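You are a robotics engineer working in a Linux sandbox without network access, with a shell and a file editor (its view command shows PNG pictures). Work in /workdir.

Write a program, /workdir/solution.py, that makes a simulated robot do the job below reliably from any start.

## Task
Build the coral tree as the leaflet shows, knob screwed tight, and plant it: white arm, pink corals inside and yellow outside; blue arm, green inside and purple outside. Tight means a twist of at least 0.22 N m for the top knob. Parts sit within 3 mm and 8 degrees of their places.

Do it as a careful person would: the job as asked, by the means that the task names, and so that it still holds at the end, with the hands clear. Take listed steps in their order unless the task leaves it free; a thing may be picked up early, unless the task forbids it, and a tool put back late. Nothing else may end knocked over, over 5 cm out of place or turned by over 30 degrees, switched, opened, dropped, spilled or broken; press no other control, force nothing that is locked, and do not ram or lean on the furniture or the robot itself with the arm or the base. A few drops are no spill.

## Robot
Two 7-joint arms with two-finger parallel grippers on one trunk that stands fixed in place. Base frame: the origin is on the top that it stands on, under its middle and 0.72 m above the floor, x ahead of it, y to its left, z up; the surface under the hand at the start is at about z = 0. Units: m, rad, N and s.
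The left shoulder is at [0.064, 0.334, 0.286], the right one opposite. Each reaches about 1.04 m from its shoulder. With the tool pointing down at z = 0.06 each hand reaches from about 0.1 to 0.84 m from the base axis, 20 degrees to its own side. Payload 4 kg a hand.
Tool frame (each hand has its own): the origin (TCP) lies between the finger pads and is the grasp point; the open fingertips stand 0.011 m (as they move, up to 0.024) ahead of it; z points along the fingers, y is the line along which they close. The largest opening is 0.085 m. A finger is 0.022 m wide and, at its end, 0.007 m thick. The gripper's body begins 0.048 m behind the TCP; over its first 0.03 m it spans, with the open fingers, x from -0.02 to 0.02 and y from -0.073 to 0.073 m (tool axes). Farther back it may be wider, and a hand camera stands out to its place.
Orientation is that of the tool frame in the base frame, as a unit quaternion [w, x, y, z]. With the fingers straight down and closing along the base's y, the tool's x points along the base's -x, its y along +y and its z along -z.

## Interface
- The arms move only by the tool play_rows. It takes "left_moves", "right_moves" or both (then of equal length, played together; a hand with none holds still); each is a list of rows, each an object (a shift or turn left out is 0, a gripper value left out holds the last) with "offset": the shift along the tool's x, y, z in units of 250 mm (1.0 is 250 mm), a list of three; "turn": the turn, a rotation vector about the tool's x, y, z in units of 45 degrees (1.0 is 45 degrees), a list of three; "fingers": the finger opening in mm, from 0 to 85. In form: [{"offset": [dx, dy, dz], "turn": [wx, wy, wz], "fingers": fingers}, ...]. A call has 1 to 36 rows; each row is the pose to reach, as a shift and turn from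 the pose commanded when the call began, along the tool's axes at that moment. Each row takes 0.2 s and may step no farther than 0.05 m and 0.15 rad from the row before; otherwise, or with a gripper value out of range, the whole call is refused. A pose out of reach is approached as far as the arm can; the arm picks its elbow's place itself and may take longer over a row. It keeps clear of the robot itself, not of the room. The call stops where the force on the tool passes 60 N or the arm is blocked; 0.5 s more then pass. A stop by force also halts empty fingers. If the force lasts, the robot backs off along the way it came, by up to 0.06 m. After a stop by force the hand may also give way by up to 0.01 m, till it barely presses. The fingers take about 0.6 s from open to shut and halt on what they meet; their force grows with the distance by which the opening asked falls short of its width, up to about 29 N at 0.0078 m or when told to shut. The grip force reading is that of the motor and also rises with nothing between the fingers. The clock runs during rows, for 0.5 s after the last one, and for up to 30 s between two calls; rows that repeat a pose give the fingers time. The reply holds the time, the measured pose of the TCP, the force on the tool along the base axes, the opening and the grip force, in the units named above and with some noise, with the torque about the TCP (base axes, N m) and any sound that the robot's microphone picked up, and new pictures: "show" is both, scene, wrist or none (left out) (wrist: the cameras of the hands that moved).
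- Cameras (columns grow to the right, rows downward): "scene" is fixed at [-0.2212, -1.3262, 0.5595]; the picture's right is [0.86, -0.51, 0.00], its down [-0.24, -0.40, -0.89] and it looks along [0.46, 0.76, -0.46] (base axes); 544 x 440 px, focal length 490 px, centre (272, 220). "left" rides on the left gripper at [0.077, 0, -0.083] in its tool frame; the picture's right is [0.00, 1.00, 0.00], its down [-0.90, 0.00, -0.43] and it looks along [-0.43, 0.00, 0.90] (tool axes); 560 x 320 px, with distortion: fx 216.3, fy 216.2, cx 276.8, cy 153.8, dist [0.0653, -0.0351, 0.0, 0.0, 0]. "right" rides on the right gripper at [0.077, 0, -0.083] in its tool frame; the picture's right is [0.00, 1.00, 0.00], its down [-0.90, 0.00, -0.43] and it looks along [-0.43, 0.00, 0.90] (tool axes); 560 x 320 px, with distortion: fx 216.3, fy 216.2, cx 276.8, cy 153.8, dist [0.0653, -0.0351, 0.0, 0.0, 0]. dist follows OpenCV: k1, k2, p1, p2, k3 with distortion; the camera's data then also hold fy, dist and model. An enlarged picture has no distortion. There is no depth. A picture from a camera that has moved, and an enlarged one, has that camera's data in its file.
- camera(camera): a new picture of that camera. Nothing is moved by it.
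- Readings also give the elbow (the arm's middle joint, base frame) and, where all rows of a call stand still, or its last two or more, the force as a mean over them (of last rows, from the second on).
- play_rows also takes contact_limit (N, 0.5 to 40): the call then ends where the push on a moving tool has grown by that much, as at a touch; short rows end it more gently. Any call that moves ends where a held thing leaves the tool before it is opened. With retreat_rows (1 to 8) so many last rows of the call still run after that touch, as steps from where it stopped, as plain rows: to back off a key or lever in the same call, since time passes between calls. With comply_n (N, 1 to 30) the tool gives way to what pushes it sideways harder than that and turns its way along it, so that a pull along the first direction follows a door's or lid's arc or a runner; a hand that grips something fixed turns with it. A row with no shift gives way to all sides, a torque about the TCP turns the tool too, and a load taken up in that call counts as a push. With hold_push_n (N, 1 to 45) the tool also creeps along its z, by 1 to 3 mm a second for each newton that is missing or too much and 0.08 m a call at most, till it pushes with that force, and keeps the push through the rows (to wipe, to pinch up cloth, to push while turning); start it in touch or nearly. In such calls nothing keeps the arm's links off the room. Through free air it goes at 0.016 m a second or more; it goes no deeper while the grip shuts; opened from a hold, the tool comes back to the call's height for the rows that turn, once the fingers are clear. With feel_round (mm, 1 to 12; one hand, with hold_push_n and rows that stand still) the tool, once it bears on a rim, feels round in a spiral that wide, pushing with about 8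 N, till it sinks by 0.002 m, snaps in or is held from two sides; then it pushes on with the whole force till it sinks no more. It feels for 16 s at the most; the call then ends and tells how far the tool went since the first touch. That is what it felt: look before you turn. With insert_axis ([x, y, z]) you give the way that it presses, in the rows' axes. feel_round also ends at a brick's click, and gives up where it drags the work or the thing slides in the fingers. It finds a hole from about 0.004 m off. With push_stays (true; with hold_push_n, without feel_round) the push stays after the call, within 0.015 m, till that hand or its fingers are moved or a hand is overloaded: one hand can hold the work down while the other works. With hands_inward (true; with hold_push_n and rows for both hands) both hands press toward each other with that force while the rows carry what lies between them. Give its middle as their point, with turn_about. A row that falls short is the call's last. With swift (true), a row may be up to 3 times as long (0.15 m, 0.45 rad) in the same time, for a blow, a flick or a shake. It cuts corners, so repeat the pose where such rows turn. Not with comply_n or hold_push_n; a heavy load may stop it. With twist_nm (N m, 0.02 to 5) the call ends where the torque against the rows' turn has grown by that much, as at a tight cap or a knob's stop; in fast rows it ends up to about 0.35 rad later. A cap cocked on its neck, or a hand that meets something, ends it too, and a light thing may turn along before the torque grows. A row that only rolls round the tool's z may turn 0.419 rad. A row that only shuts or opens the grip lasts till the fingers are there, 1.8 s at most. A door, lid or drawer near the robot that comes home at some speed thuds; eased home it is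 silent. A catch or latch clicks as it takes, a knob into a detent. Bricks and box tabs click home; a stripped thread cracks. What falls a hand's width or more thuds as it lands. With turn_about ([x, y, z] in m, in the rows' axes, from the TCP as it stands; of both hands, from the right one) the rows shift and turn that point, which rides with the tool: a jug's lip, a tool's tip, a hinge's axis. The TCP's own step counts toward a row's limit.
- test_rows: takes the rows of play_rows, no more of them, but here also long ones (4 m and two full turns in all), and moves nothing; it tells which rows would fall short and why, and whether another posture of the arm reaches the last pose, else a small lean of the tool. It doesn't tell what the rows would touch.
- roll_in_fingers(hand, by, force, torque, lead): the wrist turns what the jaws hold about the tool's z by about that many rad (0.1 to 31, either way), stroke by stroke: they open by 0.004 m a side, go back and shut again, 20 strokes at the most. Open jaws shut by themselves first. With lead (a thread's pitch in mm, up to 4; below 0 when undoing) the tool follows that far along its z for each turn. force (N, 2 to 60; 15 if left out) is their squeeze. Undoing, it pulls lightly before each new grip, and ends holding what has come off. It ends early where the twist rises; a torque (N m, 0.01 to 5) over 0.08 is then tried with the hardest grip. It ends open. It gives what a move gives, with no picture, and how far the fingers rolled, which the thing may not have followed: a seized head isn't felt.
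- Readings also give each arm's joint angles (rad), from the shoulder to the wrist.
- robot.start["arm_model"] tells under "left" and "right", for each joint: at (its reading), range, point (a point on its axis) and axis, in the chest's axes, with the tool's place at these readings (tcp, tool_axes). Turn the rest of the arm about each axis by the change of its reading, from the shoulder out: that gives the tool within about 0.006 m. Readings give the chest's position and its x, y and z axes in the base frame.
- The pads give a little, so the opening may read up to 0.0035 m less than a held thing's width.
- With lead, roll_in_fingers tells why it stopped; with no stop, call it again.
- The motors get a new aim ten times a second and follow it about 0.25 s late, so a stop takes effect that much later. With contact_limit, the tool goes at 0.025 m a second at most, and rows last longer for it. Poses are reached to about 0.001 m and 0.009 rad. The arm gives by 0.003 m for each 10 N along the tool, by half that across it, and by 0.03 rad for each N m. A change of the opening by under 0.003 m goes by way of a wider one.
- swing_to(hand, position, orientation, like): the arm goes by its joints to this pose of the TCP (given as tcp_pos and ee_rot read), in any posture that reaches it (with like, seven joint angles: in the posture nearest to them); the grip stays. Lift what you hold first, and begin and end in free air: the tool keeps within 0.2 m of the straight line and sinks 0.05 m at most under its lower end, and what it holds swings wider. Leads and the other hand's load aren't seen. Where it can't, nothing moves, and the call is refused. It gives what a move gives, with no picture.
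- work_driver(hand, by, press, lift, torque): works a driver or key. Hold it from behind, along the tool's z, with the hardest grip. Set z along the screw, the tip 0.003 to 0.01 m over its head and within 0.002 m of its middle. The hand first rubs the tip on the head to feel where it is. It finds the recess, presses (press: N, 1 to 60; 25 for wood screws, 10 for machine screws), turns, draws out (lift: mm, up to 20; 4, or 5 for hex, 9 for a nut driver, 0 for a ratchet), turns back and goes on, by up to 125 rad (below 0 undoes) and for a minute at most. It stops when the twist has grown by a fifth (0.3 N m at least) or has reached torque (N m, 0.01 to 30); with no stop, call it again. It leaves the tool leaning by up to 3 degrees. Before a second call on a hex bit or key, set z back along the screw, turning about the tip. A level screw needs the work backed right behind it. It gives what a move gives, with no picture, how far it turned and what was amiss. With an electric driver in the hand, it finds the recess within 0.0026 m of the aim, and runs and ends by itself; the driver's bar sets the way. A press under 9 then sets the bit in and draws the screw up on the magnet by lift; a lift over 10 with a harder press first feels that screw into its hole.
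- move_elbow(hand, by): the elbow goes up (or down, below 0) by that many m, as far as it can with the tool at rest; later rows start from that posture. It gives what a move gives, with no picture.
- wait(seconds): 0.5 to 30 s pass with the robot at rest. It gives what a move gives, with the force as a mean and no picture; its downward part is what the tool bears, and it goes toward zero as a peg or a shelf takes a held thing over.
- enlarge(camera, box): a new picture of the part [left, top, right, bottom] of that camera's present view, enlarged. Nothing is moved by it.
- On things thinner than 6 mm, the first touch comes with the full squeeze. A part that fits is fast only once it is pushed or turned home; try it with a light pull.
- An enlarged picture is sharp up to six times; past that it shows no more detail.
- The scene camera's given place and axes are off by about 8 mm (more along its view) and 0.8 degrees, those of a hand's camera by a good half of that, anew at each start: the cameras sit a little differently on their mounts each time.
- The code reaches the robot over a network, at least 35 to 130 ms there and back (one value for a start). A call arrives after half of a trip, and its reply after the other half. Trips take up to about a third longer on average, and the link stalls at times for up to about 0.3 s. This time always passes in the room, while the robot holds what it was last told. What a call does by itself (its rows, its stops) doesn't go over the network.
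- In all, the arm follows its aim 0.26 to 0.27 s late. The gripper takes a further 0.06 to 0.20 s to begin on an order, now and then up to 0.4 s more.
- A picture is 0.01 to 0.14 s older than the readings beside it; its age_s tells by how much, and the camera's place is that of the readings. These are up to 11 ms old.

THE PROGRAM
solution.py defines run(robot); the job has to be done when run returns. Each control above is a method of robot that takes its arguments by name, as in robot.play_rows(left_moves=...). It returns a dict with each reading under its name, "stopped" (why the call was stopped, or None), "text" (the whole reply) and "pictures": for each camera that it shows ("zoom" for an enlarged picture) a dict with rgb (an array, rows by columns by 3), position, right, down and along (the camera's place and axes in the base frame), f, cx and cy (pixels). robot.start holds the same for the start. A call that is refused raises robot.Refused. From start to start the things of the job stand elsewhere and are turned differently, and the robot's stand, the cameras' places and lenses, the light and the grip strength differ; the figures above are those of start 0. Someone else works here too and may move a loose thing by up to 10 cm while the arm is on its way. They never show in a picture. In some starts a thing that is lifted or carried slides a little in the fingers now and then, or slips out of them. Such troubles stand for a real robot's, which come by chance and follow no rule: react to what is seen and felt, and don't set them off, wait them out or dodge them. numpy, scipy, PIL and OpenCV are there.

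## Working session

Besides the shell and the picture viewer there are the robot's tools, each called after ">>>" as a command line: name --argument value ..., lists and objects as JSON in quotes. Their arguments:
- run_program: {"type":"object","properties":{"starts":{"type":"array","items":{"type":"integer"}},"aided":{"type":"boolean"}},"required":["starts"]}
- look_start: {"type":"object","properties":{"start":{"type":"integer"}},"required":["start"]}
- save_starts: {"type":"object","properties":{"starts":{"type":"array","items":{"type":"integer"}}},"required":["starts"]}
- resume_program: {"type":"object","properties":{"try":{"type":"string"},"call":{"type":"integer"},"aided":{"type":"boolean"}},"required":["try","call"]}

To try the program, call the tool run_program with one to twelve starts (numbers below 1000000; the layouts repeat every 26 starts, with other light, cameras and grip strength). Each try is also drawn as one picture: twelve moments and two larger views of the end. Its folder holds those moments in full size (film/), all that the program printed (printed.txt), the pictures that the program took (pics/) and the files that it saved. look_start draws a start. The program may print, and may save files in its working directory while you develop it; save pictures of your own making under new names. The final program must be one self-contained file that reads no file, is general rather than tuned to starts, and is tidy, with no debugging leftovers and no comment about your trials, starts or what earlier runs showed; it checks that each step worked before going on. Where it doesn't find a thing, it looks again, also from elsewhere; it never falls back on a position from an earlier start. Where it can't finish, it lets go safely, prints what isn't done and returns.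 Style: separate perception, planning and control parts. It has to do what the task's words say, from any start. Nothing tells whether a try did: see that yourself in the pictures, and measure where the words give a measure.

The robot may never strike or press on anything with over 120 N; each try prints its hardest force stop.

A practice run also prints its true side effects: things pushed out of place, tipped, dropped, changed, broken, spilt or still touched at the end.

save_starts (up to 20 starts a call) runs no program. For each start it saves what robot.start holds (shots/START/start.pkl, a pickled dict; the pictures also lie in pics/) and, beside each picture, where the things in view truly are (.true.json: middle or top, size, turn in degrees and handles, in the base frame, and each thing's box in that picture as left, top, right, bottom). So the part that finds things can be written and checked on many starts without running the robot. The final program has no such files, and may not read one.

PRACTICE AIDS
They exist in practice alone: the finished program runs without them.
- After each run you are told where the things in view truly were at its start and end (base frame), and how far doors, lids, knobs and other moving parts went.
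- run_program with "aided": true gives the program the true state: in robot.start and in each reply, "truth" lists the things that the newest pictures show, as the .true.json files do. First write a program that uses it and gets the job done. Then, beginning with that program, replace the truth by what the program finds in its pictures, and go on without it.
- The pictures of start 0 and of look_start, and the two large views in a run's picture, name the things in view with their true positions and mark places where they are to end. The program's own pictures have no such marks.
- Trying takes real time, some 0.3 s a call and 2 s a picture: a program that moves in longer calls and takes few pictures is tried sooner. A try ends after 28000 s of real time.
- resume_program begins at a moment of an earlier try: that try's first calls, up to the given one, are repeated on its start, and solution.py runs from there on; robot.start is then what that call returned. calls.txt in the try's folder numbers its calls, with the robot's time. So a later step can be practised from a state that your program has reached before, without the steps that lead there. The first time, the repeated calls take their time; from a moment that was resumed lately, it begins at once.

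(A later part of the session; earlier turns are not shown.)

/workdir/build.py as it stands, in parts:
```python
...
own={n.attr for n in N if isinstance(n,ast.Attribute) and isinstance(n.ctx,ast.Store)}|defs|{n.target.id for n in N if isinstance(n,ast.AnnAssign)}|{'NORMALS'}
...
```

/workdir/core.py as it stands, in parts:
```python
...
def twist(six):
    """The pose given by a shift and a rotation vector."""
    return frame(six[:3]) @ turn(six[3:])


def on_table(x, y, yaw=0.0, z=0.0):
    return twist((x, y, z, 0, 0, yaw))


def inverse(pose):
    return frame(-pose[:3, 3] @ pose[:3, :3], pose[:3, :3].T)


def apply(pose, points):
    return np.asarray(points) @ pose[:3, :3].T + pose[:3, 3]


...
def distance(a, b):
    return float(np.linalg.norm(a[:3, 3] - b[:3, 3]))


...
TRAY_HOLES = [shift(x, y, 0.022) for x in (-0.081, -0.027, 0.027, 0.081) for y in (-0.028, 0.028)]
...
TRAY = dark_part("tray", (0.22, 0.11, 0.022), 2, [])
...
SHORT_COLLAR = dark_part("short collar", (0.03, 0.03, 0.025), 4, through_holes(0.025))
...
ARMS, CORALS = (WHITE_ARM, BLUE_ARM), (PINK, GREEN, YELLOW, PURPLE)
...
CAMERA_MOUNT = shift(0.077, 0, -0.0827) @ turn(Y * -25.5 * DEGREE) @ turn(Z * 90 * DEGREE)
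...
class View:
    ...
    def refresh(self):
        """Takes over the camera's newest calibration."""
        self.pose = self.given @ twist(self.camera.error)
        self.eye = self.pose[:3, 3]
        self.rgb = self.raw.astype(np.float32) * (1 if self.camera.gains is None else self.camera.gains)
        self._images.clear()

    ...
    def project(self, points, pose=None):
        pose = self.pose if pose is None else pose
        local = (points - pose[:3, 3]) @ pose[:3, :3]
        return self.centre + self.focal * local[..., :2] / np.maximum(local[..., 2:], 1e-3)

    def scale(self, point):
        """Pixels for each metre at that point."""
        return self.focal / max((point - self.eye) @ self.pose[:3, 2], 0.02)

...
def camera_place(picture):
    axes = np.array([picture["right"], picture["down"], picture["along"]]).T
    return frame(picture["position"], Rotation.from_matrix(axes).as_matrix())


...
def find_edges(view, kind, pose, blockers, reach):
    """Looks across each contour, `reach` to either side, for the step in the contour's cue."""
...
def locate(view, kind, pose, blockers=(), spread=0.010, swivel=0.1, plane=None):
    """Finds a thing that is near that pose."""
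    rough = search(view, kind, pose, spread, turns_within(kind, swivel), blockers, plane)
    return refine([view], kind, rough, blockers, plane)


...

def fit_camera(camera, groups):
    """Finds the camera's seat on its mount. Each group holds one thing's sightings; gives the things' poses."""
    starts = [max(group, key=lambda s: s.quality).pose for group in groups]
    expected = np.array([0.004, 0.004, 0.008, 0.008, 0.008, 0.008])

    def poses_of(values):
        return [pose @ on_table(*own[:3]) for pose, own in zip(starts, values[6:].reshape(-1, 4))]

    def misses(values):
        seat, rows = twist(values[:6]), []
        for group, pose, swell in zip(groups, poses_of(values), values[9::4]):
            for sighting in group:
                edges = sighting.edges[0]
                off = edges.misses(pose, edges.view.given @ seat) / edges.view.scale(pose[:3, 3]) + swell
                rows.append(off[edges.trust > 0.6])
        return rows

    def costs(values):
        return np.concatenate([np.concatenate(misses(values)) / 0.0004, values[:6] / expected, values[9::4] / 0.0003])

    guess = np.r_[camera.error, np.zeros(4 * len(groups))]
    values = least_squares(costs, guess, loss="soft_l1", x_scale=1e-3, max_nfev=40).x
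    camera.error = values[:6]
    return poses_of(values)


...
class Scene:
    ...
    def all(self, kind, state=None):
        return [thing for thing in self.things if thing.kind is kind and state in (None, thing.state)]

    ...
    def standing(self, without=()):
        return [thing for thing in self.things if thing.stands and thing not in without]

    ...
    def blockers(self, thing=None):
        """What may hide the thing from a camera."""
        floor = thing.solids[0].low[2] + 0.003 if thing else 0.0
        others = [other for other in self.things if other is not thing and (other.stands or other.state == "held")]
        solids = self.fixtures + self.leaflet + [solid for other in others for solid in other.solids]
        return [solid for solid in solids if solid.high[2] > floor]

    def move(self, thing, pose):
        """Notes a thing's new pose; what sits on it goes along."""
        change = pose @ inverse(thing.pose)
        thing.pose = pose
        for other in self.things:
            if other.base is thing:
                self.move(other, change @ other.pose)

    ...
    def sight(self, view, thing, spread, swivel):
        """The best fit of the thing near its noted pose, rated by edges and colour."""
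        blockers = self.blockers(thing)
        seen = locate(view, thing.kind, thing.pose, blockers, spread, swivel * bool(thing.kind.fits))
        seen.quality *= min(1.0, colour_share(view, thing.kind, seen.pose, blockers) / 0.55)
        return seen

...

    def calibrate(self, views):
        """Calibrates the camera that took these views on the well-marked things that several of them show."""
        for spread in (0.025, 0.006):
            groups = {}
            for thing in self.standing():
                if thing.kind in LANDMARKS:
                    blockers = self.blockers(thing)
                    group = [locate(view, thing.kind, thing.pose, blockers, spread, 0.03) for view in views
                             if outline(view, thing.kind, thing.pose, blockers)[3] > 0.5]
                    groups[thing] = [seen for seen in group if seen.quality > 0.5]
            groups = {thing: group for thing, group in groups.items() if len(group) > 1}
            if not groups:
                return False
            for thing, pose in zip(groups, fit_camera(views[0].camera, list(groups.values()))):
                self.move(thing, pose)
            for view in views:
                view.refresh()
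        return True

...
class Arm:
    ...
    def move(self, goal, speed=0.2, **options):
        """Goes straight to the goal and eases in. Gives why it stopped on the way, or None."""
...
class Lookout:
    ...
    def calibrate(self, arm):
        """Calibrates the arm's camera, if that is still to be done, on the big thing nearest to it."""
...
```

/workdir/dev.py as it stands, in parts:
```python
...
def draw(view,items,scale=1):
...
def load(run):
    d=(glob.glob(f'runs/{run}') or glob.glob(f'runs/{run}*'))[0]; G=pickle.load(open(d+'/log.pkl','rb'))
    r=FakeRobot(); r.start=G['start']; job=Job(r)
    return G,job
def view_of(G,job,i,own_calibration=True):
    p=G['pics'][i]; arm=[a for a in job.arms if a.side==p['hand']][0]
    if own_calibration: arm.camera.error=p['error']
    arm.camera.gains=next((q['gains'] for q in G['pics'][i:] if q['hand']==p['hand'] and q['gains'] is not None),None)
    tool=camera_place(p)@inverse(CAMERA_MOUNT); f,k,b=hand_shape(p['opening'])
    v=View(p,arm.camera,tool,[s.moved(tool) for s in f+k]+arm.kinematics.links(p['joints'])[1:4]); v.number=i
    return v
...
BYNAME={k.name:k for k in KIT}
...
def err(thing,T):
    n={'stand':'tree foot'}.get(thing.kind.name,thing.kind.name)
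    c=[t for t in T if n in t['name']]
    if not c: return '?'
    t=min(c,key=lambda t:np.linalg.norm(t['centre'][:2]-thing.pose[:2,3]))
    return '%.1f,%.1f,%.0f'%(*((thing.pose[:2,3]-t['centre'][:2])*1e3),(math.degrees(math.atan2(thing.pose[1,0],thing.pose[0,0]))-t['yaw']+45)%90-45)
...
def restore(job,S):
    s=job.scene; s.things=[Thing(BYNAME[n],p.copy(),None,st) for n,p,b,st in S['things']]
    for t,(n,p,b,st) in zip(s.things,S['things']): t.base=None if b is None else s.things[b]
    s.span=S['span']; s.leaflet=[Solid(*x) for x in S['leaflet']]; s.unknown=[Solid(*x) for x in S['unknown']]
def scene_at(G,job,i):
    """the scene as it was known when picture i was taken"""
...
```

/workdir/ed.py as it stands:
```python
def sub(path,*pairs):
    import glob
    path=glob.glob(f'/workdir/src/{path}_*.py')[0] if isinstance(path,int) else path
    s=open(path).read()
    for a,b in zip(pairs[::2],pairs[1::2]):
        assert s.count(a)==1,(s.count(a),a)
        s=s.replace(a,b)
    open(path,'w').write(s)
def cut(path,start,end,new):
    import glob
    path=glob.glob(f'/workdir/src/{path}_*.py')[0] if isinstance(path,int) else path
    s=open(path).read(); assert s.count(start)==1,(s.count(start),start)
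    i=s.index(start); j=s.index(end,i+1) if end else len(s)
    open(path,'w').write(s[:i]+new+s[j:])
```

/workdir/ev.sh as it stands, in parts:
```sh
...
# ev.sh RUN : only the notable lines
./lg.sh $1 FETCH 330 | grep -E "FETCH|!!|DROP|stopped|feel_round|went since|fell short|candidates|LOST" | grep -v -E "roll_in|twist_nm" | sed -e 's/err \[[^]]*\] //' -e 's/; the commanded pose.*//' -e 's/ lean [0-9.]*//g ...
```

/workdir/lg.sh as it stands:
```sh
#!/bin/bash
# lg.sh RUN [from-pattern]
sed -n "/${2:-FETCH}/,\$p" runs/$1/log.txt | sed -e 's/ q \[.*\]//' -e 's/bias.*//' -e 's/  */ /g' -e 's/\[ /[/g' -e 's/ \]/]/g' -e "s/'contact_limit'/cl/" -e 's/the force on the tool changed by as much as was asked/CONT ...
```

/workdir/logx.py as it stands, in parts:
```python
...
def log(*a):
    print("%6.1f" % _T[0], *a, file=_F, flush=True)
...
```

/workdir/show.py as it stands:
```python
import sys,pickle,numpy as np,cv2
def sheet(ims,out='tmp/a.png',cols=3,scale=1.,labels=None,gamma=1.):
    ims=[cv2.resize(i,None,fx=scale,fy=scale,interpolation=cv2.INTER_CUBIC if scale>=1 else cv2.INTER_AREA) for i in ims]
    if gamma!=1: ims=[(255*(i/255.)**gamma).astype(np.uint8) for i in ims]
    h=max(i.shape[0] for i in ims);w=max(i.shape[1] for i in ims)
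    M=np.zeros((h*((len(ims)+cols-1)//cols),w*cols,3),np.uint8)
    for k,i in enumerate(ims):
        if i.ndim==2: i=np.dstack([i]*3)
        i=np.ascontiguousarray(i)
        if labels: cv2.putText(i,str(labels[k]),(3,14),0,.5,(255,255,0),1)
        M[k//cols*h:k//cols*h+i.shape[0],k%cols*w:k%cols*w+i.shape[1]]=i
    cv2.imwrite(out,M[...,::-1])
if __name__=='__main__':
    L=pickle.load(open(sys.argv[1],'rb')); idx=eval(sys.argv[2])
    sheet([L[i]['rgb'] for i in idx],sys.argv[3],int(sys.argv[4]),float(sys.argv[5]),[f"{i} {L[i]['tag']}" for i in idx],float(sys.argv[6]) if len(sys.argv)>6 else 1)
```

View /workdir/tmp/a.png

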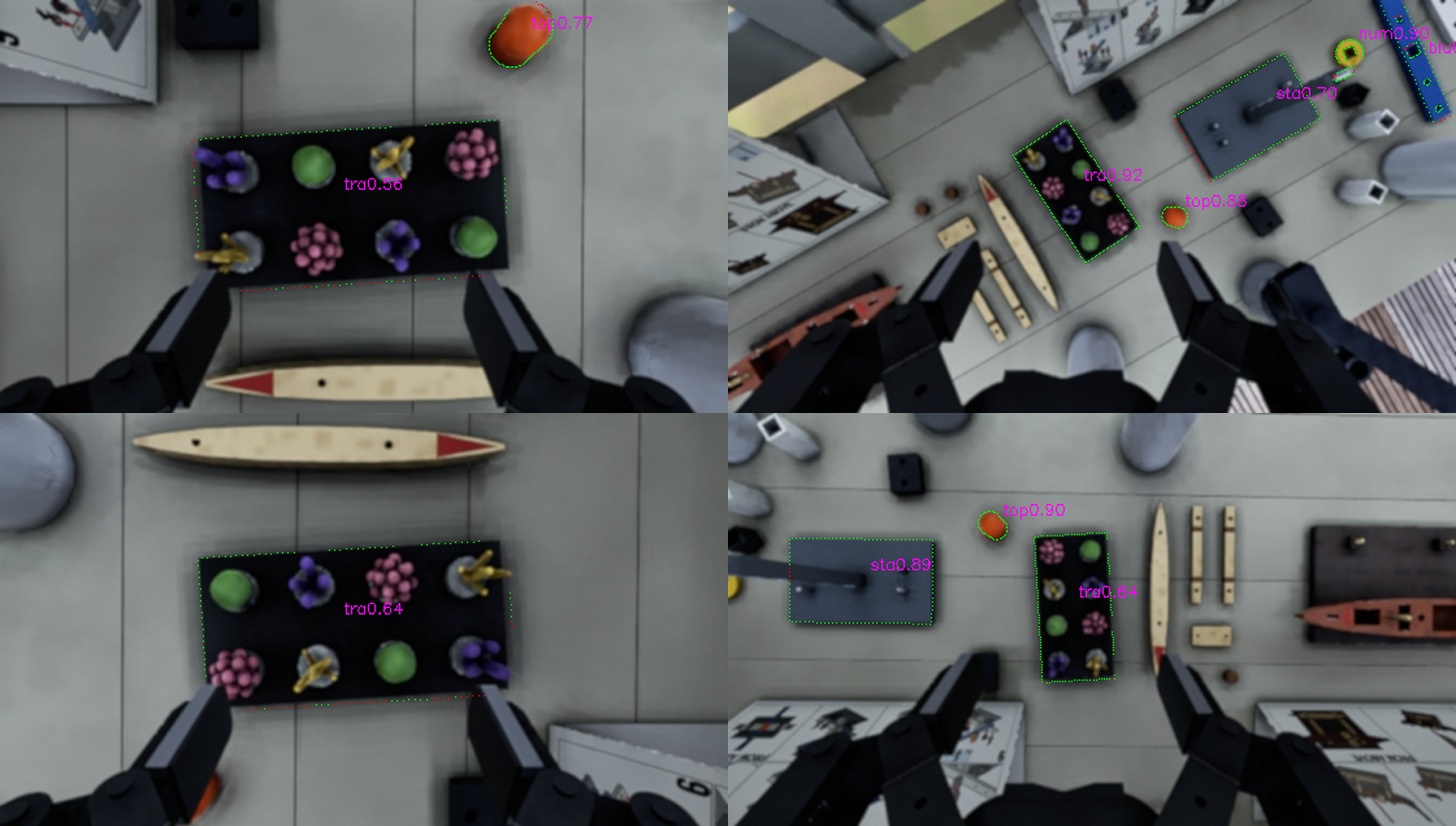

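```bash
cd /workdir && cp -r src tmp/src_020 && python - <<'E'
from ed import *
cut(3,'def fit_camera(',None,'''def fit_camera(camera, groups, known=None):
    """Finds the camera's seat on its mount. Each group holds one thing's sightings; gives the things' poses.

    `known` holds their poses as another camera has measured them.
    """
    starts = known or [max(group, key=lambda s: s.quality).pose for group in groups]
    expected = np.r_[0.004, 0.004, 0.008, 0.008, 0.008, 0.008,
                     np.tile((2e-5, 2e-5, 2e-4, 0.0003) if known else (1, 1, 1, 0.0003), len(groups))]

    def poses_of(values):
        return [pose @ on_table(*own[:3]) for pose, own in zip(starts, values[6:].reshape(-1, 4))]

    def misses(values):
        seat, rows = twist(values[:6]), []
        for group, pose, swell in zip(groups, poses_of(values), values[9::4]):
            for sighting in group:
                edges = sighting.edges[0]
                off = edges.misses(pose, edges.view.given @ seat) / edges.view.scale(pose[:3, 3]) + swell
                rows.append(off[edges.trust > 0.6])
        return np.concatenate(rows)

    guess = np.r_[camera.error, np.zeros(4 * len(groups))]
    best = least_squares(lambda values: np.r_[misses(values) / 0.0004, values / expected], guess,
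                         loss="soft_l1", x_scale=1e-3, max_nfev=40).x
    camera.error = best[:6]
    return poses_of(best)

''')
sub(4,'''    def calibrate(self, views):
        """Calibrates the camera that took these views on the well-marked things that several of them show."""
''','''    def calibrate(self, views, is_first=True):
        """Calibrates the camera that took these views on the well-marked things that several of them show.

        The first camera also measures these things; the second one is fitted to that.
        """
''','''            for thing, pose in zip(groups, fit_camera(views[0].camera, list(groups.values()))):
                self.move(thing, pose)
''','''            poses = fit_camera(views[0].camera, list(groups.values()), None if is_first else [thing.pose for thing in groups])
            for thing, pose in zip(groups, poses) if is_first else ():
                self.move(thing, pose)
''')
E
python build.py; cat > t18.py <<'E'
from dev import *
import core
for run in sorted(glob.glob('runs/018*')+glob.glob('runs/02*')):
    G,job=load(run[5:]); L=G['pics']
    idx=[i for i,p in enumerate(L) if p['hand']=='left'][1:5]
    if not idx: continue
    views=[scene_at(G,job,i) for i in idx]; sc=job.scene; cam=job.arms[1].camera
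    sc.calibrate(views,False); new=cam.error.copy(); old=[p['error'] for p in L if p['hand']=='left'][-1]
    print(run,'old',old*1e3,'new',new*1e3)
    for e in (old,new):
        out=[]
        for i,p in enumerate(L):
            if p['hand']=='left' and p['tag'].endswith('/fetch'):
                v=scene_at(G,job,i); cam.error=e; v.refresh()
                t=min(sc.standing(),key=lambda t:np.linalg.norm((t.middle-v.tool[:3,3])[:2]))
                if t.kind.peg: continue
                s=locate(v,t.kind,t.pose,sc.blockers(t),.01,.15); t.pose=s.pose
                out.append('%s q%.2f %s'%(t.kind.name[:3],s.quality,err(t,p['truth']['things'] if isinstance(p['truth'],dict) else p['truth'])))
        print('   ',' | '.join(out[:10]))
E
python t18.py
```

```text
unused: lean
runs/018_start10 old [ 0.04 -2.52  1.23 -4.52  3.6   3.55] new [-0.11 -2.59 -0.76 -4.82  3.98  6.9 ]
    bal q0.73 0.7,0.1,1 | bal q0.63 0.6,-3.3,1 | lon q0.90 0.1,-0.9,0 | lon q0.74 0.2,-0.7,0
    bal q0.85 1.0,-0.1,1 | bal q0.62 0.9,-1.9,-0 | lon q0.91 0.2,-0.1,-0 | lon q0.90 0.2,-0.1,0
runs/018_start6 old [ 4.22 -3.59  5.89  8.49  2.76 -3.07] new [ 4.17 -3.51  5.47  8.63  2.82 -2.4 ]
    bal q0.78 -0.8,-1.9,0 | bal q0.57 -0.8,-2.5,1 | bal q0.82 0.1,-1.2,0 | bal q0.62 1.1,-0.3,1 | bal q0.87 -1.0,-1.4,0 | bal q0.55 -1.2,-2.6,1 | lon q0.85 -0.4,-1.1,1 | lon q0.74 -0.1,-0.6,1
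    bal q0.81 -0.8,-1.9,-0 | bal q0.58 -0.9,-2.1,1 | bal q0.85 0.0,-1.2,0 | bal q0.66 0.8,-0.4,1 | bal q0.89 -1.0,-1.4,0 | bal q0.54 -1.4,-2.2,0 | lon q0.85 -0.3,-0.9,0 | lon q0.77 0.0,-0.5,1
runs/018_start9 old [-6.46  3.97  6.07 -0.69  1.84 23.78] new [-5.4   3.31  5.45 -2.57 -0.28  7.1 ]
    
    
runs/020_start11 old [ 3.73  0.16 -5.62  3.36 11.5  31.78] new [ 3.69  0.18 -7.62  3.9  11.93 -4.41]
    bal q0.75 -0.8,-0.5,-2 | bal q0.55 1.2,-2.2,-6 | bal q0.67 0.0,0.1,-2 | bal q0.35 -0.7,-1.4,-4 | bal q0.68 -0.6,-1.7,-2 | bal q0.46 2.0,-2.8,-2 | lon q0.90 1.1,-1.4,-1 | lon q0.38 2.1,2.7,-1 | lon q0.89 2.1,1.1,-1 | lon q0.79 0.8,-0.3,-2
    bal q0.87 0.4,-0.7,-0 | bal q0.74 0.5,-1.0,-0 | bal q0.77 0.2,-0.1,-0 | bal q0.51 0.0,-0.2,-1 | bal q0.78 0.1,-1.8,0 | bal q0.70 0.4,-1.7,1 | lon q0.93 1.0,-0.5,1 | lon q0.47 1.7,0.2,3 | lon q0.96 0.5,-1.2,0 | lon q0.92 -0.0,-1.0,-0
runs/020_start14 old [-2.91 -4.47  4.6   2.66 -5.63  5.58] new [-3.   -4.48  2.09  2.5  -5.46  0.05]
    bal q0.85 1.0,-0.7,-0 | bal q0.53 2.6,-1.7,-0 | lon q0.94 0.2,-0.1,-0 | lon q0.86 0.2,0.3,0
    bal q0.92 1.4,-1.0,-0 | bal q0.86 1.1,-0.6,-0 | lon q0.96 -0.0,1.0,0 | lon q0.95 0.2,1.1,0
runs/020_start5 old [-5.02  0.63 -6.23  1.22  3.91 26.15] new [-4.75  0.56 -6.66  0.73  3.78  7.43]
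    bal q0.94 0.6,0.8,-2 | bal q0.76 -1.0,0.6,-2 | bal q0.87 0.9,0.0,-2 | bal q0.66 0.6,-1.3,-2 | bal q0.65 0.1,1.2,-2 | bal q0.56 -0.6,1.0,-1
    bal q0.94 0.2,0.9,-1 | bal q0.81 -0.3,0.8,-1 | bal q0.88 0.8,-0.4,-1 | bal q0.71 0.5,-0.5,-1 | bal q0.65 0.4,0.3,-0 | bal q0.56 -0.3,0.1,0
runs/020_start8 old [ -0.04  -1.08  -0.36   3.54  -1.89 -17.28] new [ 1.03  0.22 -3.56  8.22 -5.47 -0.36]
    
    
```

```bash
cd /workdir && for r in 020_start8 020_start14; do echo $r; grep -E "FETCH|seen (stand|hole)|feel_round|went since|reviewed|locate_held" runs/$r/log.txt | sed -e 's/ lean [0-9.]*//g' -e 's/ gap.*to/ to/' -e 's/  */ /g' -e 's/ tool \[[^]]*\]//' -e 's/ err .*//' -e "s/{.*}//" -e "s/, 'hardest.*//"| cut -c1-150 | tail -42; done
```

```text
020_start8
 671.0 seen stand sight q 0.96 sight 0.30 col 0.93 d [0.1 0.22 0. ] rot [0.03 0. 0.12]
 685.6 FETCH short collar right tilt 22 off -0 to [240.8 30.9 136. ] yaw 89.8
 708.1 seen stand sight q 0.96 sight 0.42 col 0.95 d [-0.93 0.18 0. ] rot [ 0. -0. -0.]
 721.8 text: ['the right tool went since the first touch: [-0.0051, -0.0009, -0.0309]'
 721.8 play 2  #337 r [240.5 30.9 166.8] yaw 179.8
 727.3 seen stand sight q 0.96 sight 0.64 col 0.90 d [ 0.63 -0.09 0. ] rot [ 0.06 -0. -0.14]
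 727.3 reviewed [('stand', '[240.5 31. 0. ] yaw 90.0'), ('blue arm', '[240.5 31. 124. ] yaw -0.1'), ('white arm', '[240.5 31. 62. ] yaw 90.0'), ('tray
 727.3 FETCH number tag right tilt -0 off -0 to [240.5 31. 161. ] yaw 0.0
 745.9 seen stand sight q 0.96 sight 0.60 col 0.94 d [-0.69 -0.35 0. ] rot [0. 0. 0.05]
 755.4 FETCH top knob right tilt -0 off 0 to [239.8 30.6 174. ] yaw -15.0
 771.8 seen stand sight q 0.93 sight 0.66 col 0.93 d [0.27 0.33 0. ] rot [-0. 0. 0.12]
 973.8 seen stand sight q 0.96 sight 0.52 col 0.97 d [-0.08 0.12 0. ] rot [ 0.07 0. -0.16]
 973.8 reviewed [('stand', '[240. 31.1 0. ] yaw 90.0'), ('blue arm', '[240. 31.1 124. ] yaw -0.3'), ('white arm', '[240. 31.1 62. ] yaw 90.0'), ('tray
 981.1 reviewed [('stand', '[240. 31.1 0. ] yaw 90.0'), ('blue arm', '[240. 31.1 124. ] yaw -0.3'), ('white arm', '[240. 31.1 62. ] yaw 90.0'), ('tray
 981.1 FETCH pink coral right tilt -12 off 2 to [240. -48.9 74. ] yaw -75.0
1004.5 seen hole update_by_hole q 0.99 sight 1.00 col 0.00 d [ 1.22 -0.03 0. ] rot [ 0.42 -0. 1.97]
1014.7 FETCH pink coral left tilt -12 off 2 to [241.3 111. 74. ] yaw 60.0
1078.1 seen hole update_by_hole q 0.99 sight 1.00 col 0.00 d [-1.48 0.26 0. ] rot [ 1.44 -0.01 6.85]
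1088.0 FETCH yellow coral left tilt -0 off 0 to [239.7 -98.7 74. ] yaw -165.0
1108.8 seen hole update_by_hole q 0.99 sight 1.00 col 0.00 d [ 0.32 -1.32 0. ] rot [-0.04 0. 6.36]
1118.9 FETCH yellow coral right tilt 12 off -1 to [240.2 160. 74. ] yaw -135.0
1152.9 seen hole update_by_hole q 1.00 sight 0.75 col 0.00 d [1.02 0.83 0. ] rot [-0.01 -0. 0.05]
1162.9 FETCH green coral right tilt 12 off -2 to [181.1 31.1 136. ] yaw 14.7
1184.5 seen hole update_by_hole q 0.97 sight 0.67 col 0.00 d [-0. -0.47 0. ] rot [-0.32 0. 1.47]
1194.0 text: ['the right tool went since the first touch: [-0.0018, -0.0009, -0.0179]'
1194.0 play 2  #487 r [178.1 29.9 163.9] yaw 14.5
1199.4 seen stand sight q 0.96 sight 0.57 col 0.96 d [-0.59 0.04 0. ] rot [ 0. -0. -0.]
1199.4 reviewed [('stand', '[240.5 30.8 0. ] yaw 90.0'), ('blue arm', '[240.5 30.8 124. ] yaw -0.3'), ('white arm', '[240.5 30.8 62. ] yaw 90.0'), ('t
1199.4 FETCH purple coral right tilt -22 off 2 to [230.1 347.3 22. ] yaw 27.7
1224.7 seen hole update_by_hole q 0.87 sight 1.00 col 0.00 d [-0.94 0.73 0. ] rot [-3.42 -0.02 -8.47]
1234.7 FETCH green coral right tilt -30 off 3 to [300.5 30.5 136. ] yaw 74.7
1252.5 seen hole update_by_hole q 0.99 sight 1.00 col 0.00 d [ 0.66 -0.07 0. ] rot [ 2.02 -0. 3.49]
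1263.3 text: ['the right tool went since the first touch: [-0.0034, -0.0011, -0.0179]'
1263.3 play 2  #524 r [302.2 31.9 165.5] yaw 29.7
1276.3 seen stand sight q 0.95 sight 0.52 col 0.90 d [-0.77 0.3 0. ] rot [ 0.07 -0. -0.15]
1276.3 reviewed [('stand', '[240.4 31.1 0. ] yaw 90.2'), ('blue arm', '[240.4 31.1 124. ] yaw -0.2'), ('white arm', '[240.4 31.1 62. ] yaw 90.1'), ('t
1276.3 FETCH purple coral right tilt -12 off -2 to [130.4 31.5 136. ] yaw -45.2
1301.1 seen hole update_by_hole q 0.98 sight 1.00 col 0.00 d [ 0.25 -0.95 0. ] rot [-0.77 -0. -3.66]
1311.0 FETCH purple coral right tilt 12 off -1 to [350.7 29.7 136. ] yaw 119.8
1339.4 seen hole update_by_hole q 0.97 sight 0.75 col 0.00 d [ 0.07 -0.02 0. ] rot [-0.33 -0. 1.5 ]
1351.6 seen stand sight q 0.95 sight 0.54 col 0.93 d [-0.31 0.89 0. ] rot [-0.07 -0. 0.16]
1351.6 reviewed [('stand', '[240.4 31. 0. ] yaw 90.0'), ('blue arm', '[240.4 31. 124. ] yaw -0.4'), ('white arm', '[240.4 31. 62. ] yaw 90.0'), ('tray
020_start14
 234.0 reviewed [('stand', '[ 340.1 -170.3 0. ] yaw 89.6'), ('blue arm', '[ 251.7 -471.8 0. ] yaw 169.0'), ('white arm', '[ 340.3 -579.2 0. ] yaw 173.
 234.0 FETCH white arm right tilt -22 off -35 to [ 340.1 -170.3 62. ] yaw -90.4
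 266.5 seen white arm locate_held q 0.65 sight 0.34 col 0.86 d [-0. -0.39 -0.05] rot [-0. -0.41 0. ]
 266.5 seen stand sight q 0.00 sight 0.00 col 0.00 d [0. 0. 0.] rot [ 0. -0. 0.]
 293.1 seen stand sight q 0.94 sight 0.82 col 0.96 d [-1.18 0.9 0. ] rot [ 0.17 0. -0.36]
 293.1 reviewed [('stand', '[ 338.9 -169.4 0. ] yaw 90.0'), ('blue arm', '[ 251.7 -471.8 0. ] yaw 169.0'), ('white arm', '[ 338.9 -169.4 62. ] yaw -90
 293.1 FETCH long collar right tilt -48 off -8 to [ 338.9 -169.4 74. ] yaw 90.0
 321.9 seen stand sight q 0.67 sight 0.27 col 0.97 d [ 0.94 -0.54 0. ] rot [-0.23 0. -0.2 ]
 338.7 FETCH blue arm right tilt -12 off -33 to [ 338.9 -169.4 124. ] yaw 180.0
 360.7 reviewed [('stand', '[ 338.9 -169.4 0. ] yaw 90.0'), ('blue arm', '[ 252.1 -471.8 0. ] yaw 169.0'), ('white arm', '[ 338.9 -169.4 62. ] yaw -90
 367.7 FETCH blue arm right tilt -22 off -35 to [ 338.9 -169.4 124. ] yaw 180.0
 391.0 seen blue arm locate_held q 0.69 sight 0.46 col 0.99 d [-0.12 0. -0.04] rot [ 0. -0.32 -0. ]
 391.0 seen stand sight q 0.95 sight 0.21 col 0.86 d [ 2.66 -0.75 0. ] rot [-0.19 -0. -0.46]
 404.6 text: ['the right tool went since the first touch: [-0.0025, -0.0002, -0.0431]']
 404.6 play 2  #163 r [ 374.1 -170.2 151. ] yaw 0.0
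 408.4 FETCH short collar right tilt -30 off -0 to [ 341.5 -170.2 136. ] yaw 90.5
 424.8 seen stand sight q 0.90 sight 0.42 col 0.89 d [-3.39 2.95 0. ] rot [ 0.87 -0. 1.51]
 438.9 FETCH number tag right tilt -0 off 0 to [ 338.1 -167.2 161. ] yaw 88.7
 464.9 seen stand sight q 0.94 sight 0.55 col 0.93 d [-0.38 -0.66 0. ] rot [ 0. 0. -0.12]
 474.8 FETCH top knob right tilt -0 off 0 to [ 337.8 -167.9 174. ] yaw -46.2
 490.0 seen stand sight q 0.94 sight 0.67 col 0.95 d [-0.31 0.55 0. ] rot [-0. 0. 0.02]
 687.6 seen stand sight q 0.97 sight 0.62 col 0.97 d [0.04 0.47 0. ] rot [ 0.03 0. -0.06]
 687.6 reviewed [('stand', '[ 337.5 -166.9 0. ] yaw 88.9'), ('blue arm', '[ 337.5 -166.9 124. ] yaw 179.0'), ('white arm', '[ 337.5 -166.9 62. ] yaw -
 690.8 reviewed [('stand', '[ 337.5 -166.9 0. ] yaw 88.9'), ('blue arm', '[ 337.5 -166.9 124. ] yaw 179.0'), ('white arm', '[ 337.5 -166.9 62. ] yaw -
 690.8 FETCH pink coral right tilt -12 off -2 to [338.9 -86.9 74. ] yaw -121.0
 715.5 seen hole update_by_hole q 0.99 sight 1.00 col 0.00 d [-0.02 -0.05 0. ] rot [ 0.53 -0. 2.42]
 725.5 FETCH pink coral right tilt -12 off 2 to [ 336.1 -246.9 74. ] yaw -76.0
 747.6 seen hole update_by_hole q 1.00 sight 1.00 col 0.00 d [0.45 0.06 0. ] rot [0.28 0. 1.35]
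 757.4 FETCH yellow coral right tilt -0 off 0 to [340.2 -36.9 74. ] yaw -1.0
 776.6 seen hole update_by_hole q 1.00 sight 1.00 col 0.00 d [-0.38 -0.38 0. ] rot [-0. 0. 0.44]
 786.8 FETCH yellow coral right tilt 12 off -1 to [ 335.3 -297.2 74. ] yaw 44.0
 808.7 seen hole update_by_hole q 0.99 sight 0.74 col 0.00 d [-0.18 -0.06 0. ] rot [-0.07 0. 0.35]
 818.8 FETCH green coral right tilt -0 off -0 to [ 397.4 -168.3 136. ] yaw -1.0
 837.0 seen hole update_by_hole q 0.98 sight 1.00 col 0.00 d [0.53 0.11 0. ] rot [-0. 0. 1.49]
 847.0 FETCH green coral right tilt -0 off -0 to [ 277.9 -166.2 136. ] yaw -16.0
 863.9 seen hole update_by_hole q 0.99 sight 1.00 col 0.00 d [-0.09 -0.26 0. ] rot [-0. -0. 1.12]
 873.8 FETCH purple coral right tilt -0 off -0 to [ 447.8 -169.3 136. ] yaw -31.0
 890.9 seen hole update_by_hole q 1.00 sight 1.00 col 0.00 d [0.17 0.46 0. ] rot [-0. -0. 0.38]
 900.9 FETCH purple coral right tilt -0 off -0 to [ 228. -165.1 136. ] yaw -31.0
 917.2 seen hole update_by_hole q 1.00 sight 1.00 col 0.00 d [ 0.3 -0.4 0. ] rot [ 0. -0. 0.43]
 931.3 seen stand sight q 0.96 sight 0.52 col 0.92 d [-0.63 0.5 0. ] rot [ 0.04 0. -0.08]
 931.3 reviewed [('stand', '[ 337.6 -166.9 0. ] yaw 89.0'), ('blue arm', '[ 337.6 -166.9 124. ] yaw 179.1'), ('white arm', '[ 337.6 -166.9 62. ] yaw -
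```

```bash
cd /workdir && ./lg.sh 020_start8 " 685.6 FETCH" 190 | grep -v "text: \['hardest" | head -24 | sed -e 's/ M \[[^]]*\]//' ;  ./lg.sh 020_start8 "1234.7 FETCH" 190 | grep -v "text: \['hardest" | head -20 | sed -e 's/ M \[[^]]*\]//'; grep -E "^ 71[0-5].*play|^125.*play" runs/020_start8/log.txt | grep -o " q .*\]"
```

```text
 685.6 FETCH short collar right tilt 22 off -0 gap 11 cost 1.08 (pick 0.01) from [340.5 207.8 0.] yaw 31.2 lean 0.0 to [240.8 30.9 136.] yaw 89.8 lean 0.0
 687.1 play 1 #322 r [275. 30.1 247.5] yaw -0.2 lean 168.3 err [1.5 -0.7 -0.2] F [0. -0.1 -0.6] op 52.6 
 694.8 swing #323 r [343.4 203.3 111.1] yaw 121.3 lean 157.8 err [0.5 -0.5 0.1] F [0.3 0.6 0.] op 52.6 
 694.8 pic 57 carry_out/_fetch/fetch 
 694.8 seen short collar sight q 0.62 sight 1.00 col 0.84 d [-2.73 2.85 0.] tool [3.57 -0.86 1.45] rot [-0.15 -0. 0.37]
 696.0 play 2 #325 r [339.7 207.2 111.1] yaw 120.6 lean 157.9 err [-0.5 0.6 0.1] F [-0.6 0.5 -0.5] op 52.6 
 700.0 play 16 {cl: 5} #326 r [339.2 205.8 30.9] yaw 120.6 lean 157.9 err [-1. -0.8 -0.1] F [1. 0.5 0.2] op 52.6 
 700.0 pic 58 carry_out/_fetch/fetch 
 700.0 seen short collar is_at_hand q 0.43 sight 0.92 col 0.99 d [2.45 -3.38 0.] tool [-3.85 0.39 -1.57] rot [-0.55 -0. 1.35]
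 701.3 play 1 #328 r [339.7 205.6 31.1] yaw 120.8 lean 157.9 err [-0.9 -0.7 0.2] F [0.7 -0.7 0.3] op 29.9 
 702.7 play 4 #329 r [340.6 206.8 51.1] yaw 120.8 lean 157.9 err [0.4 0.2 0.1] F [-0.2 -0.4 0.3] op 29.9 
 703.9 play 3 #330 r [338.6 206.6 111.2] yaw 120.7 lean 157.9 err [-1.6 0. 0.2] F [0.4 0.3 -0.6] op 29.9 
 707.1 swing #331 r [246.2 30.7 291.5] yaw 179.8 lean 158.1 err [0.1 -0.1 0.4] F [0.4 0.6 -0.5] op 29.9 
 708.1 play 2 #332 r [247.4 30.1 251.8] yaw 179.8 lean 158.1 err [1.3 -0.7 0.7] F [0.1 -0.4 0.] op 29.9 
 708.1 pic 59 carry_out/deliver/check_aim 
 708.1 seen stand sight q 0.96 sight 0.42 col 0.95 d [-0.93 0.18 0.] tool [0.86 0.18 0.34] rot [0. -0. -0.]
 709.2 play 2 #334 r [246.8 31. 251.4] yaw 179.7 lean 158.2 err [1.6 -0.1 0.3] F [-1.1 0.3 -0.3] op 29.9 
 710.8 play 5 {cl: 8} #335 r [243.9 31. 227.7] yaw 179.7 lean 158.2 err [-1.3 -0.1 -0.4] F [-0.5 -0.1 0.2] op 29.9 
 715.1 play 19 {cl: 8} #336 r [245.7 31.8 197.7] yaw 179.8 lean 157.8 err [0.5 0.7 -0.] F [0.2 -0.1 -0.5] op 29.9 stopped in row 18 (right hand): CONTACT; the commanded pos
 721.8 text: ['the right tool went since the first touch: [-0.0051, -0.0009, -0.0309]', 'hardest press of base, trunk or arm so far: 68 N', 'stops so far: 4']
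 721.8 play 2 {'hold_push_n': 8, 'feel_round': 4} #337 r [240.5 30.9 166.8] yaw 179.8 lean 158.1 err [0. 0. 0.] F [-0.7 0.2 -0.3] op 29.9 stopped in row 2 (right hand): 
 722.8 play 1 #338 r [240.5 31. 166.7] yaw 179.8 lean 158.1 err [0. 0.1 -0.1] F [-0.4 0.3 -0.8] op 41.6 
 724.0 play 3 #339 r [240.8 31. 186.8] yaw 179.8 lean 158.1 err [0.3 0.1 0.] F [0.2 0.3 -0.1] op 41.6 
 725.4 play 4 #340 r [239.5 29.7 250.1] yaw 179.8 lean 158.2 err [-1. -1.2 -0.7] F [0.6 0.4 0.3] op 41.6 
1234.7 FETCH green coral right tilt -30 off 3 gap 11 cost 1.87 (pick 0.74) from [164.2 390.8 22.] yaw 12.7 lean 0.0 to [300.5 30.5 136.] yaw 74.7 lean 0.0
1236.4 play 1 #510 r [231.2 345.7 131.5] yaw -32.0 lean 158.0 err [-1.2 -0.4 0.2] F [-0.7 -0.1 0.2] op 50.7 
1237.8 swing #511 r [168. 388.4 129.4] yaw -32.3 lean 150.0 err [-0.2 0.1 -0.5] F [-0.4 0. -0.3] op 50.7 
1237.8 pic 87 carry_out/_fetch/fetch 
1237.8 lacks green coral False (array([[0., 1., 0., 0.]]), array([0.15]))
1239.0 play 2 #513 r [168.2 389.1 129.5] yaw -32.3 lean 150.1 err [-0. 0.8 -0.4] F [0. -0.3 -0.6] op 50.7 
1243.0 play 17 {cl: 5} #514 r [167.9 388. 50.2] yaw -32.4 lean 150.0 err [-0.3 -0.3 0.3] F [-0.1 0.7 0.1] op 50.7 
1244.2 play 1 #515 r [168. 388. 50.5] yaw -32.4 lean 150.0 err [-0.2 -0.3 0.6] F [0.5 0.4 -0.5] op 26.7 
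1245.6 play 4 #516 r [169.4 387.9 70.4] yaw -32.4 lean 150.0 err [1.2 -0.4 0.5] F [-0.2 -0.5 0.4] op 26.7 
1246.8 play 3 #517 r [168.9 389. 131.7] yaw -32.3 lean 150.1 err [0.7 0.7 1.8] F [0.6 0.3 -0.8] op 26.7 
1251.5 swing #518 r [304.3 32.8 265.] yaw 29.7 lean 149.9 err [-0.3 -0. 0.5] F [-0.5 -0.3 -0.5] op 27.5 
1252.5 play 2 #519 r [306.3 32. 223.9] yaw 29.7 lean 149.9 err [1.7 -0.8 -0.6] F [-0.3 0. -0.2] op 27.5 
1252.5 pic 88 carry_out/deliver/check_aim 
1252.5 seen hole update_by_hole q 0.99 sight 1.00 col 0.00 d [0.66 -0.07 0.] tool [0.47 0.38 -0.27] rot [2.02 -0. 3.49]
1253.6 play 2 #521 r [305.8 32.6 224.4] yaw 29.7 lean 150.0 err [0.5 -0.2 -0.1] F [0.3 -1. -0.2] op 27.5 
1255.6 play 7 {cl: 8} #522 r [304.9 32.4 192.1] yaw 29.7 lean 149.9 err [-0.4 -0.4 -0.4] F [0.3 0.3 -0.1] op 27.5 
1257.2 play 4 {cl: 8} #523 r [305.6 33. 183.6] yaw 29.7 lean 150.0 err [0.3 0.2 -0.] F [-0.5 -0.1 0.5] op 27.5 stopped in row 4 (right hand): CONTACT; the commanded pose 
1263.3 text: ['the right tool went since the first touch: [-0.0034, -0.0011, -0.0179]', 'hardest press of base, trunk or arm so far: 68 N', 'stops so far: 4']
1263.3 play 2 {'hold_push_n': 8, 'feel_round': 4} #524 r [302.2 31.9 165.5] yaw 29.7 lean 150.1 err [0. 0. 0.] F [-0.5 0.7 0.3] op 27.5 stopped in row 2 (right hand): it
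1264.8 play 1 #525 r [302.2 31.9 165.5] yaw 29.7 lean 150.1 err [0. 0. 0.] F [-0.3 -0.1 0.3] op 40.0 
 q [ 0.87  0.47 -0.02  1.58 -0.29  1.35  2.36]
 q [ 0.87  0.51  0.    1.63 -0.31  1.27  2.4 ]
 q [ 0.84  0.74 -0.03  1.17 -0.15  1.73 -0.34]
 q [ 0.84  0.74 -0.03  1.17 -0.15  1.73 -0.34]
 q [ 0.84  0.77 -0.03  1.22 -0.15  1.65 -0.32]
 q [ 0.84  0.78 -0.03  1.23 -0.15  1.63 -0.32]
```

```bash
cd /workdir && cat >> dev.py <<'E'
def tr(p):
    t=p.get('truth') or []
    return t['things'] if isinstance(t,dict) else t
def RUNS(*pats): return [r[5:] for r in sorted(sum([glob.glob('runs/'+p+'*') for p in pats or ('018','02')],[])) if glob.glob(r+'/log.pkl')]
def hovers(kinds,*pats):
    """(run,i,job,view,thing,true pose,is_close) for the pictures taken in fetch"""
    for run in RUNS(*pats):
        G,job=load(run)
        for i,p in enumerate(G['pics']):
            if p['tag'].endswith('/fetch'):
                T=camera_place(p)@inverse(CAMERA_MOUNT)
                n=min((x for x in p['things'] if x[2]=='loose' and x[0] not in('stand','tray')),key=lambda x:np.linalg.norm((x[1]-T)[:2,3]))
                if BYNAME[n[0]] not in kinds: continue
                v=scene_at(G,job,i); t=min(job.scene.all(BYNAME[n[0]]),key=lambda t:distance(t.pose,n[1]))
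                c=[x for x in tr(p) if x['name']==n[0] and np.linalg.norm(x['centre'][:2]-t.pose[:2,3])<.02]
                yield run,i,job,v,t,(on_table(*c[0]['centre'][:2],math.radians(c[0]['yaw']),t.pose[2,3]) if c else None),T[2,3]-t.pose[2,3]<.07
def crop(v,im,pt,r=.04,n=200):
    c=v.project(pt); s=v.scale(pt)*r; k=im.shape[1]/v.raw.shape[1]
    M=np.array([[2*s*k/n,0,(c[0]+.5-s)*k],[0,2*s*k/n,(c[1]+.5-s)*k]])
    return cv2.warpAffine(im,M,(n,n),flags=cv2.WARP_INVERSE_MAP|cv2.INTER_LINEAR)
E
cat > t19.py <<'E'
from dev import *
ims=[];lab=[]
for run,i,job,v,t,T,close in hovers([SHORT_COLLAR]):
    if T is None: continue
    s=job.scene.sight(v,t,.012,.15)
    ims.append((255*(crop(v,draw(v,[('',s)],2),t.middle,.035)/255)**.6).astype(np.uint8)); lab.append('%.2f %s'%(s.quality,np.round((s.pose-T)[:2,3]*1e3,1)))
sheet(ims,'tmp/a.png',7,1,lab)
ims=[];lab=[]
for run,i,job,v,t,T,close in hovers(CORALS,'020'):
    ims.append(crop(v,v.raw,t.middle,.04)); lab.append('%s'%(np.round((t.pose-T)[:2,3]*1e3,1) if T is not None else ''))
sheet(ims,'tmp/b.png',9,.85,lab)
E
python t19.py
```

```text
(no output)
```

View /workdir/tmp/a.png

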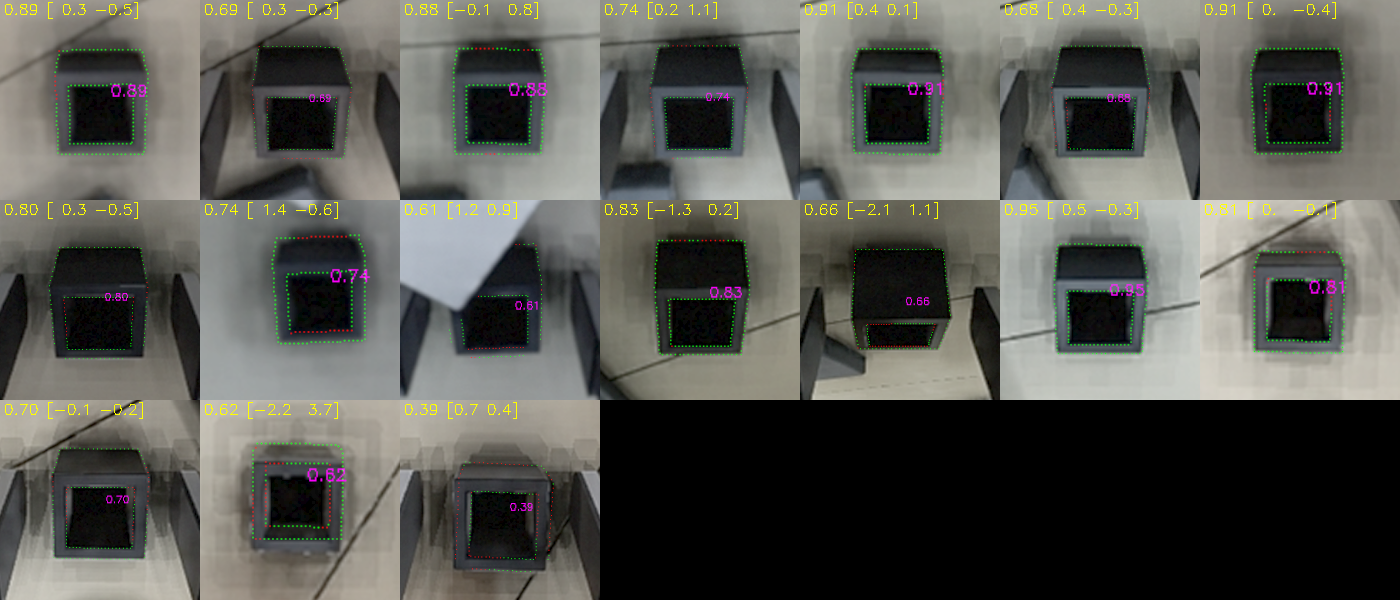

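View /workdir/tmp/b.png

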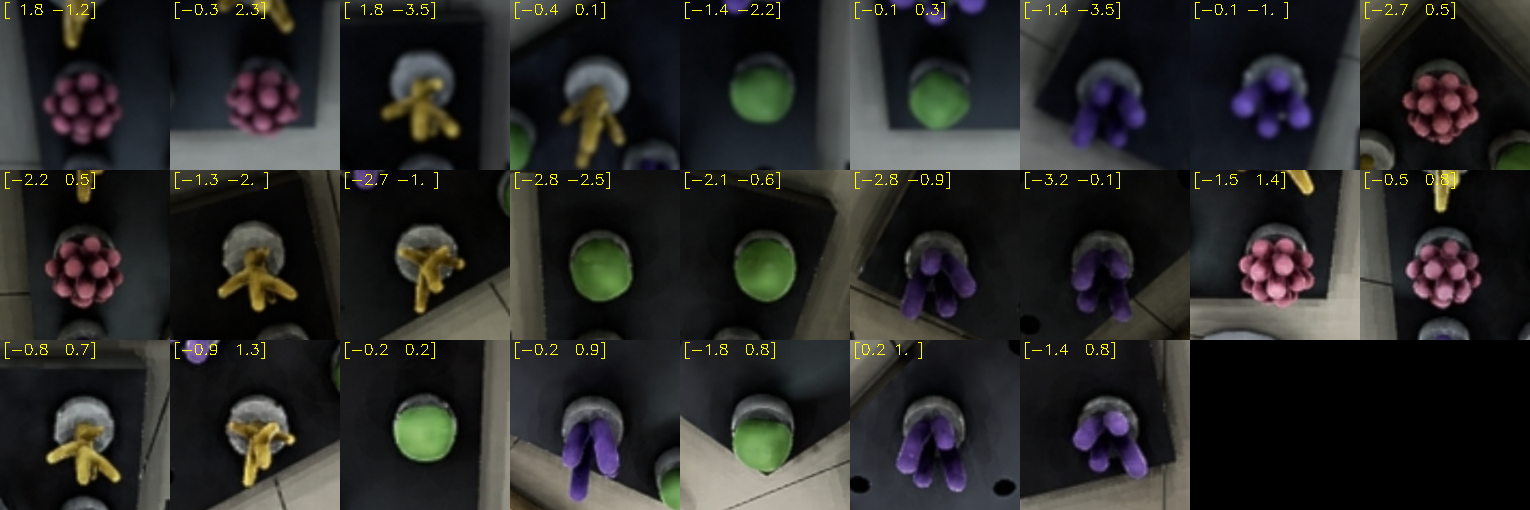

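```bash
cd /workdir && cat > t20.py <<'E'
from dev import *
for run in RUNS():
    G,job=load(run); L=G['pics']; restore(job,G['events'][0][1]); sc=job.scene; tray=sc.all(TRAY)[0]
    first=G['events'][0][0]
    T={(x['name'],tuple(np.round(x['centre'],2))):x for p in L if p['call']<=first for x in tr(p)}
    loc=np.array([apply(inverse(tray.pose),x['centre'])[:2] for x in T.values() if x['name'] in('pink coral','green coral')])
    H=np.array([h[:2,3] for h in TRAY_HOLES]); d=np.array([l-H[np.linalg.norm(H-l,axis=1).argmin()] for l in loc])
    print(run,'coral offs',(d*1e3).round(1).tolist())
    for i,p in enumerate(L[:16]):
        v=view_of(G,job,i); v.camera.error=[q['error'] for q in L if q['hand']==p['hand']][-1]; v.refresh()
        if p['hand']=='left': continue
        e=find_edges(v,TRAY,tray.pose,sc.blockers(tray),.005); eye=apply(inverse(tray.pose),v.eye)
        if e.in_sight<.6 or abs(eye[1])>.1: continue
        off=e.misses(tray.pose)/v.scale(tray.middle)*1e3; P_=e.points
        print('   ',i,'eye',eye*1e3,[round(float(np.median(off[m&(e.strength>.5)])),1) for m in (P_[:,0]>.109,P_[:,0]<-.109,P_[:,1]>.054,P_[:,1]<-.054)])
E
python t20.py 2>&1 | grep -v Warn
```

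```text
018_start10 coral offs [[0.9, 0.1], [1.4, 0.1], [1.5, 0.1], [0.9, 0.1]]
    4 eye [ 45.68  67.49 465.57] [0.4, 0.8, -1.0, -0.0]
018_start12 coral offs [[2.1, 0.6], [1.4, 0.8], [1.5, 0.6], [1.9, 0.8]]
    5 eye [100.63  54.86 476.91] [0.7, 0.8, 0.5, 0.2]
018_start6 coral offs [[0.2, -0.1], [0.6, -0.1], [0.8, 0.8], [0.7, 0.2]]
    4 eye [-25.25  52.63 472.17] [0.7, 1.5, 0.8, 0.4]
018_start9 coral offs [[0.9, -1.3], [0.2, -1.1], [-0.2, -1.2], [0.4, -0.9]]
020_start11 coral offs [[-0.8, -1.8], [-0.7, -2.1], [-0.9, -1.7], [-0.5, -1.2]]
    4 eye [-39.82 -58.67 478.5 ] [0.3, 0.9, -0.5, 1.0]
020_start14 coral offs [[1.1, -1.2], [1.0, -1.9], [0.9, -1.2], [1.3, -1.9]]
    4 eye [ -3.19 -62.49 471.78] [0.5, 0.9, -0.6, 0.9]
020_start4 coral offs [[-0.4, -0.0], [0.3, 0.2], [-0.0, -0.3], [0.2, -0.5]]
    4 eye [-11.93  41.84 466.96] [0.8, 3.5, 1.1, 0.5]
020_start5 coral offs [[0.3, 0.7], [0.7, 0.8], [0.4, 0.4], [0.8, 0.1]]
    4 eye [ 98.86  51.59 477.75] [2.8, 1.5, 1.8, 1.2]
020_start7 coral offs [[0.3, -1.4], [-0.2, -0.8], [-0.3, -1.3], [0.5, -0.9]]
    4 eye [  2.06 -72.77 472.83] [1.1, 1.0, 0.3, 0.0]
020_start8 coral offs [[-1.0, -1.8], [-2.9, 1.0], [-2.6, -1.3], [-1.1, 1.5]]
```

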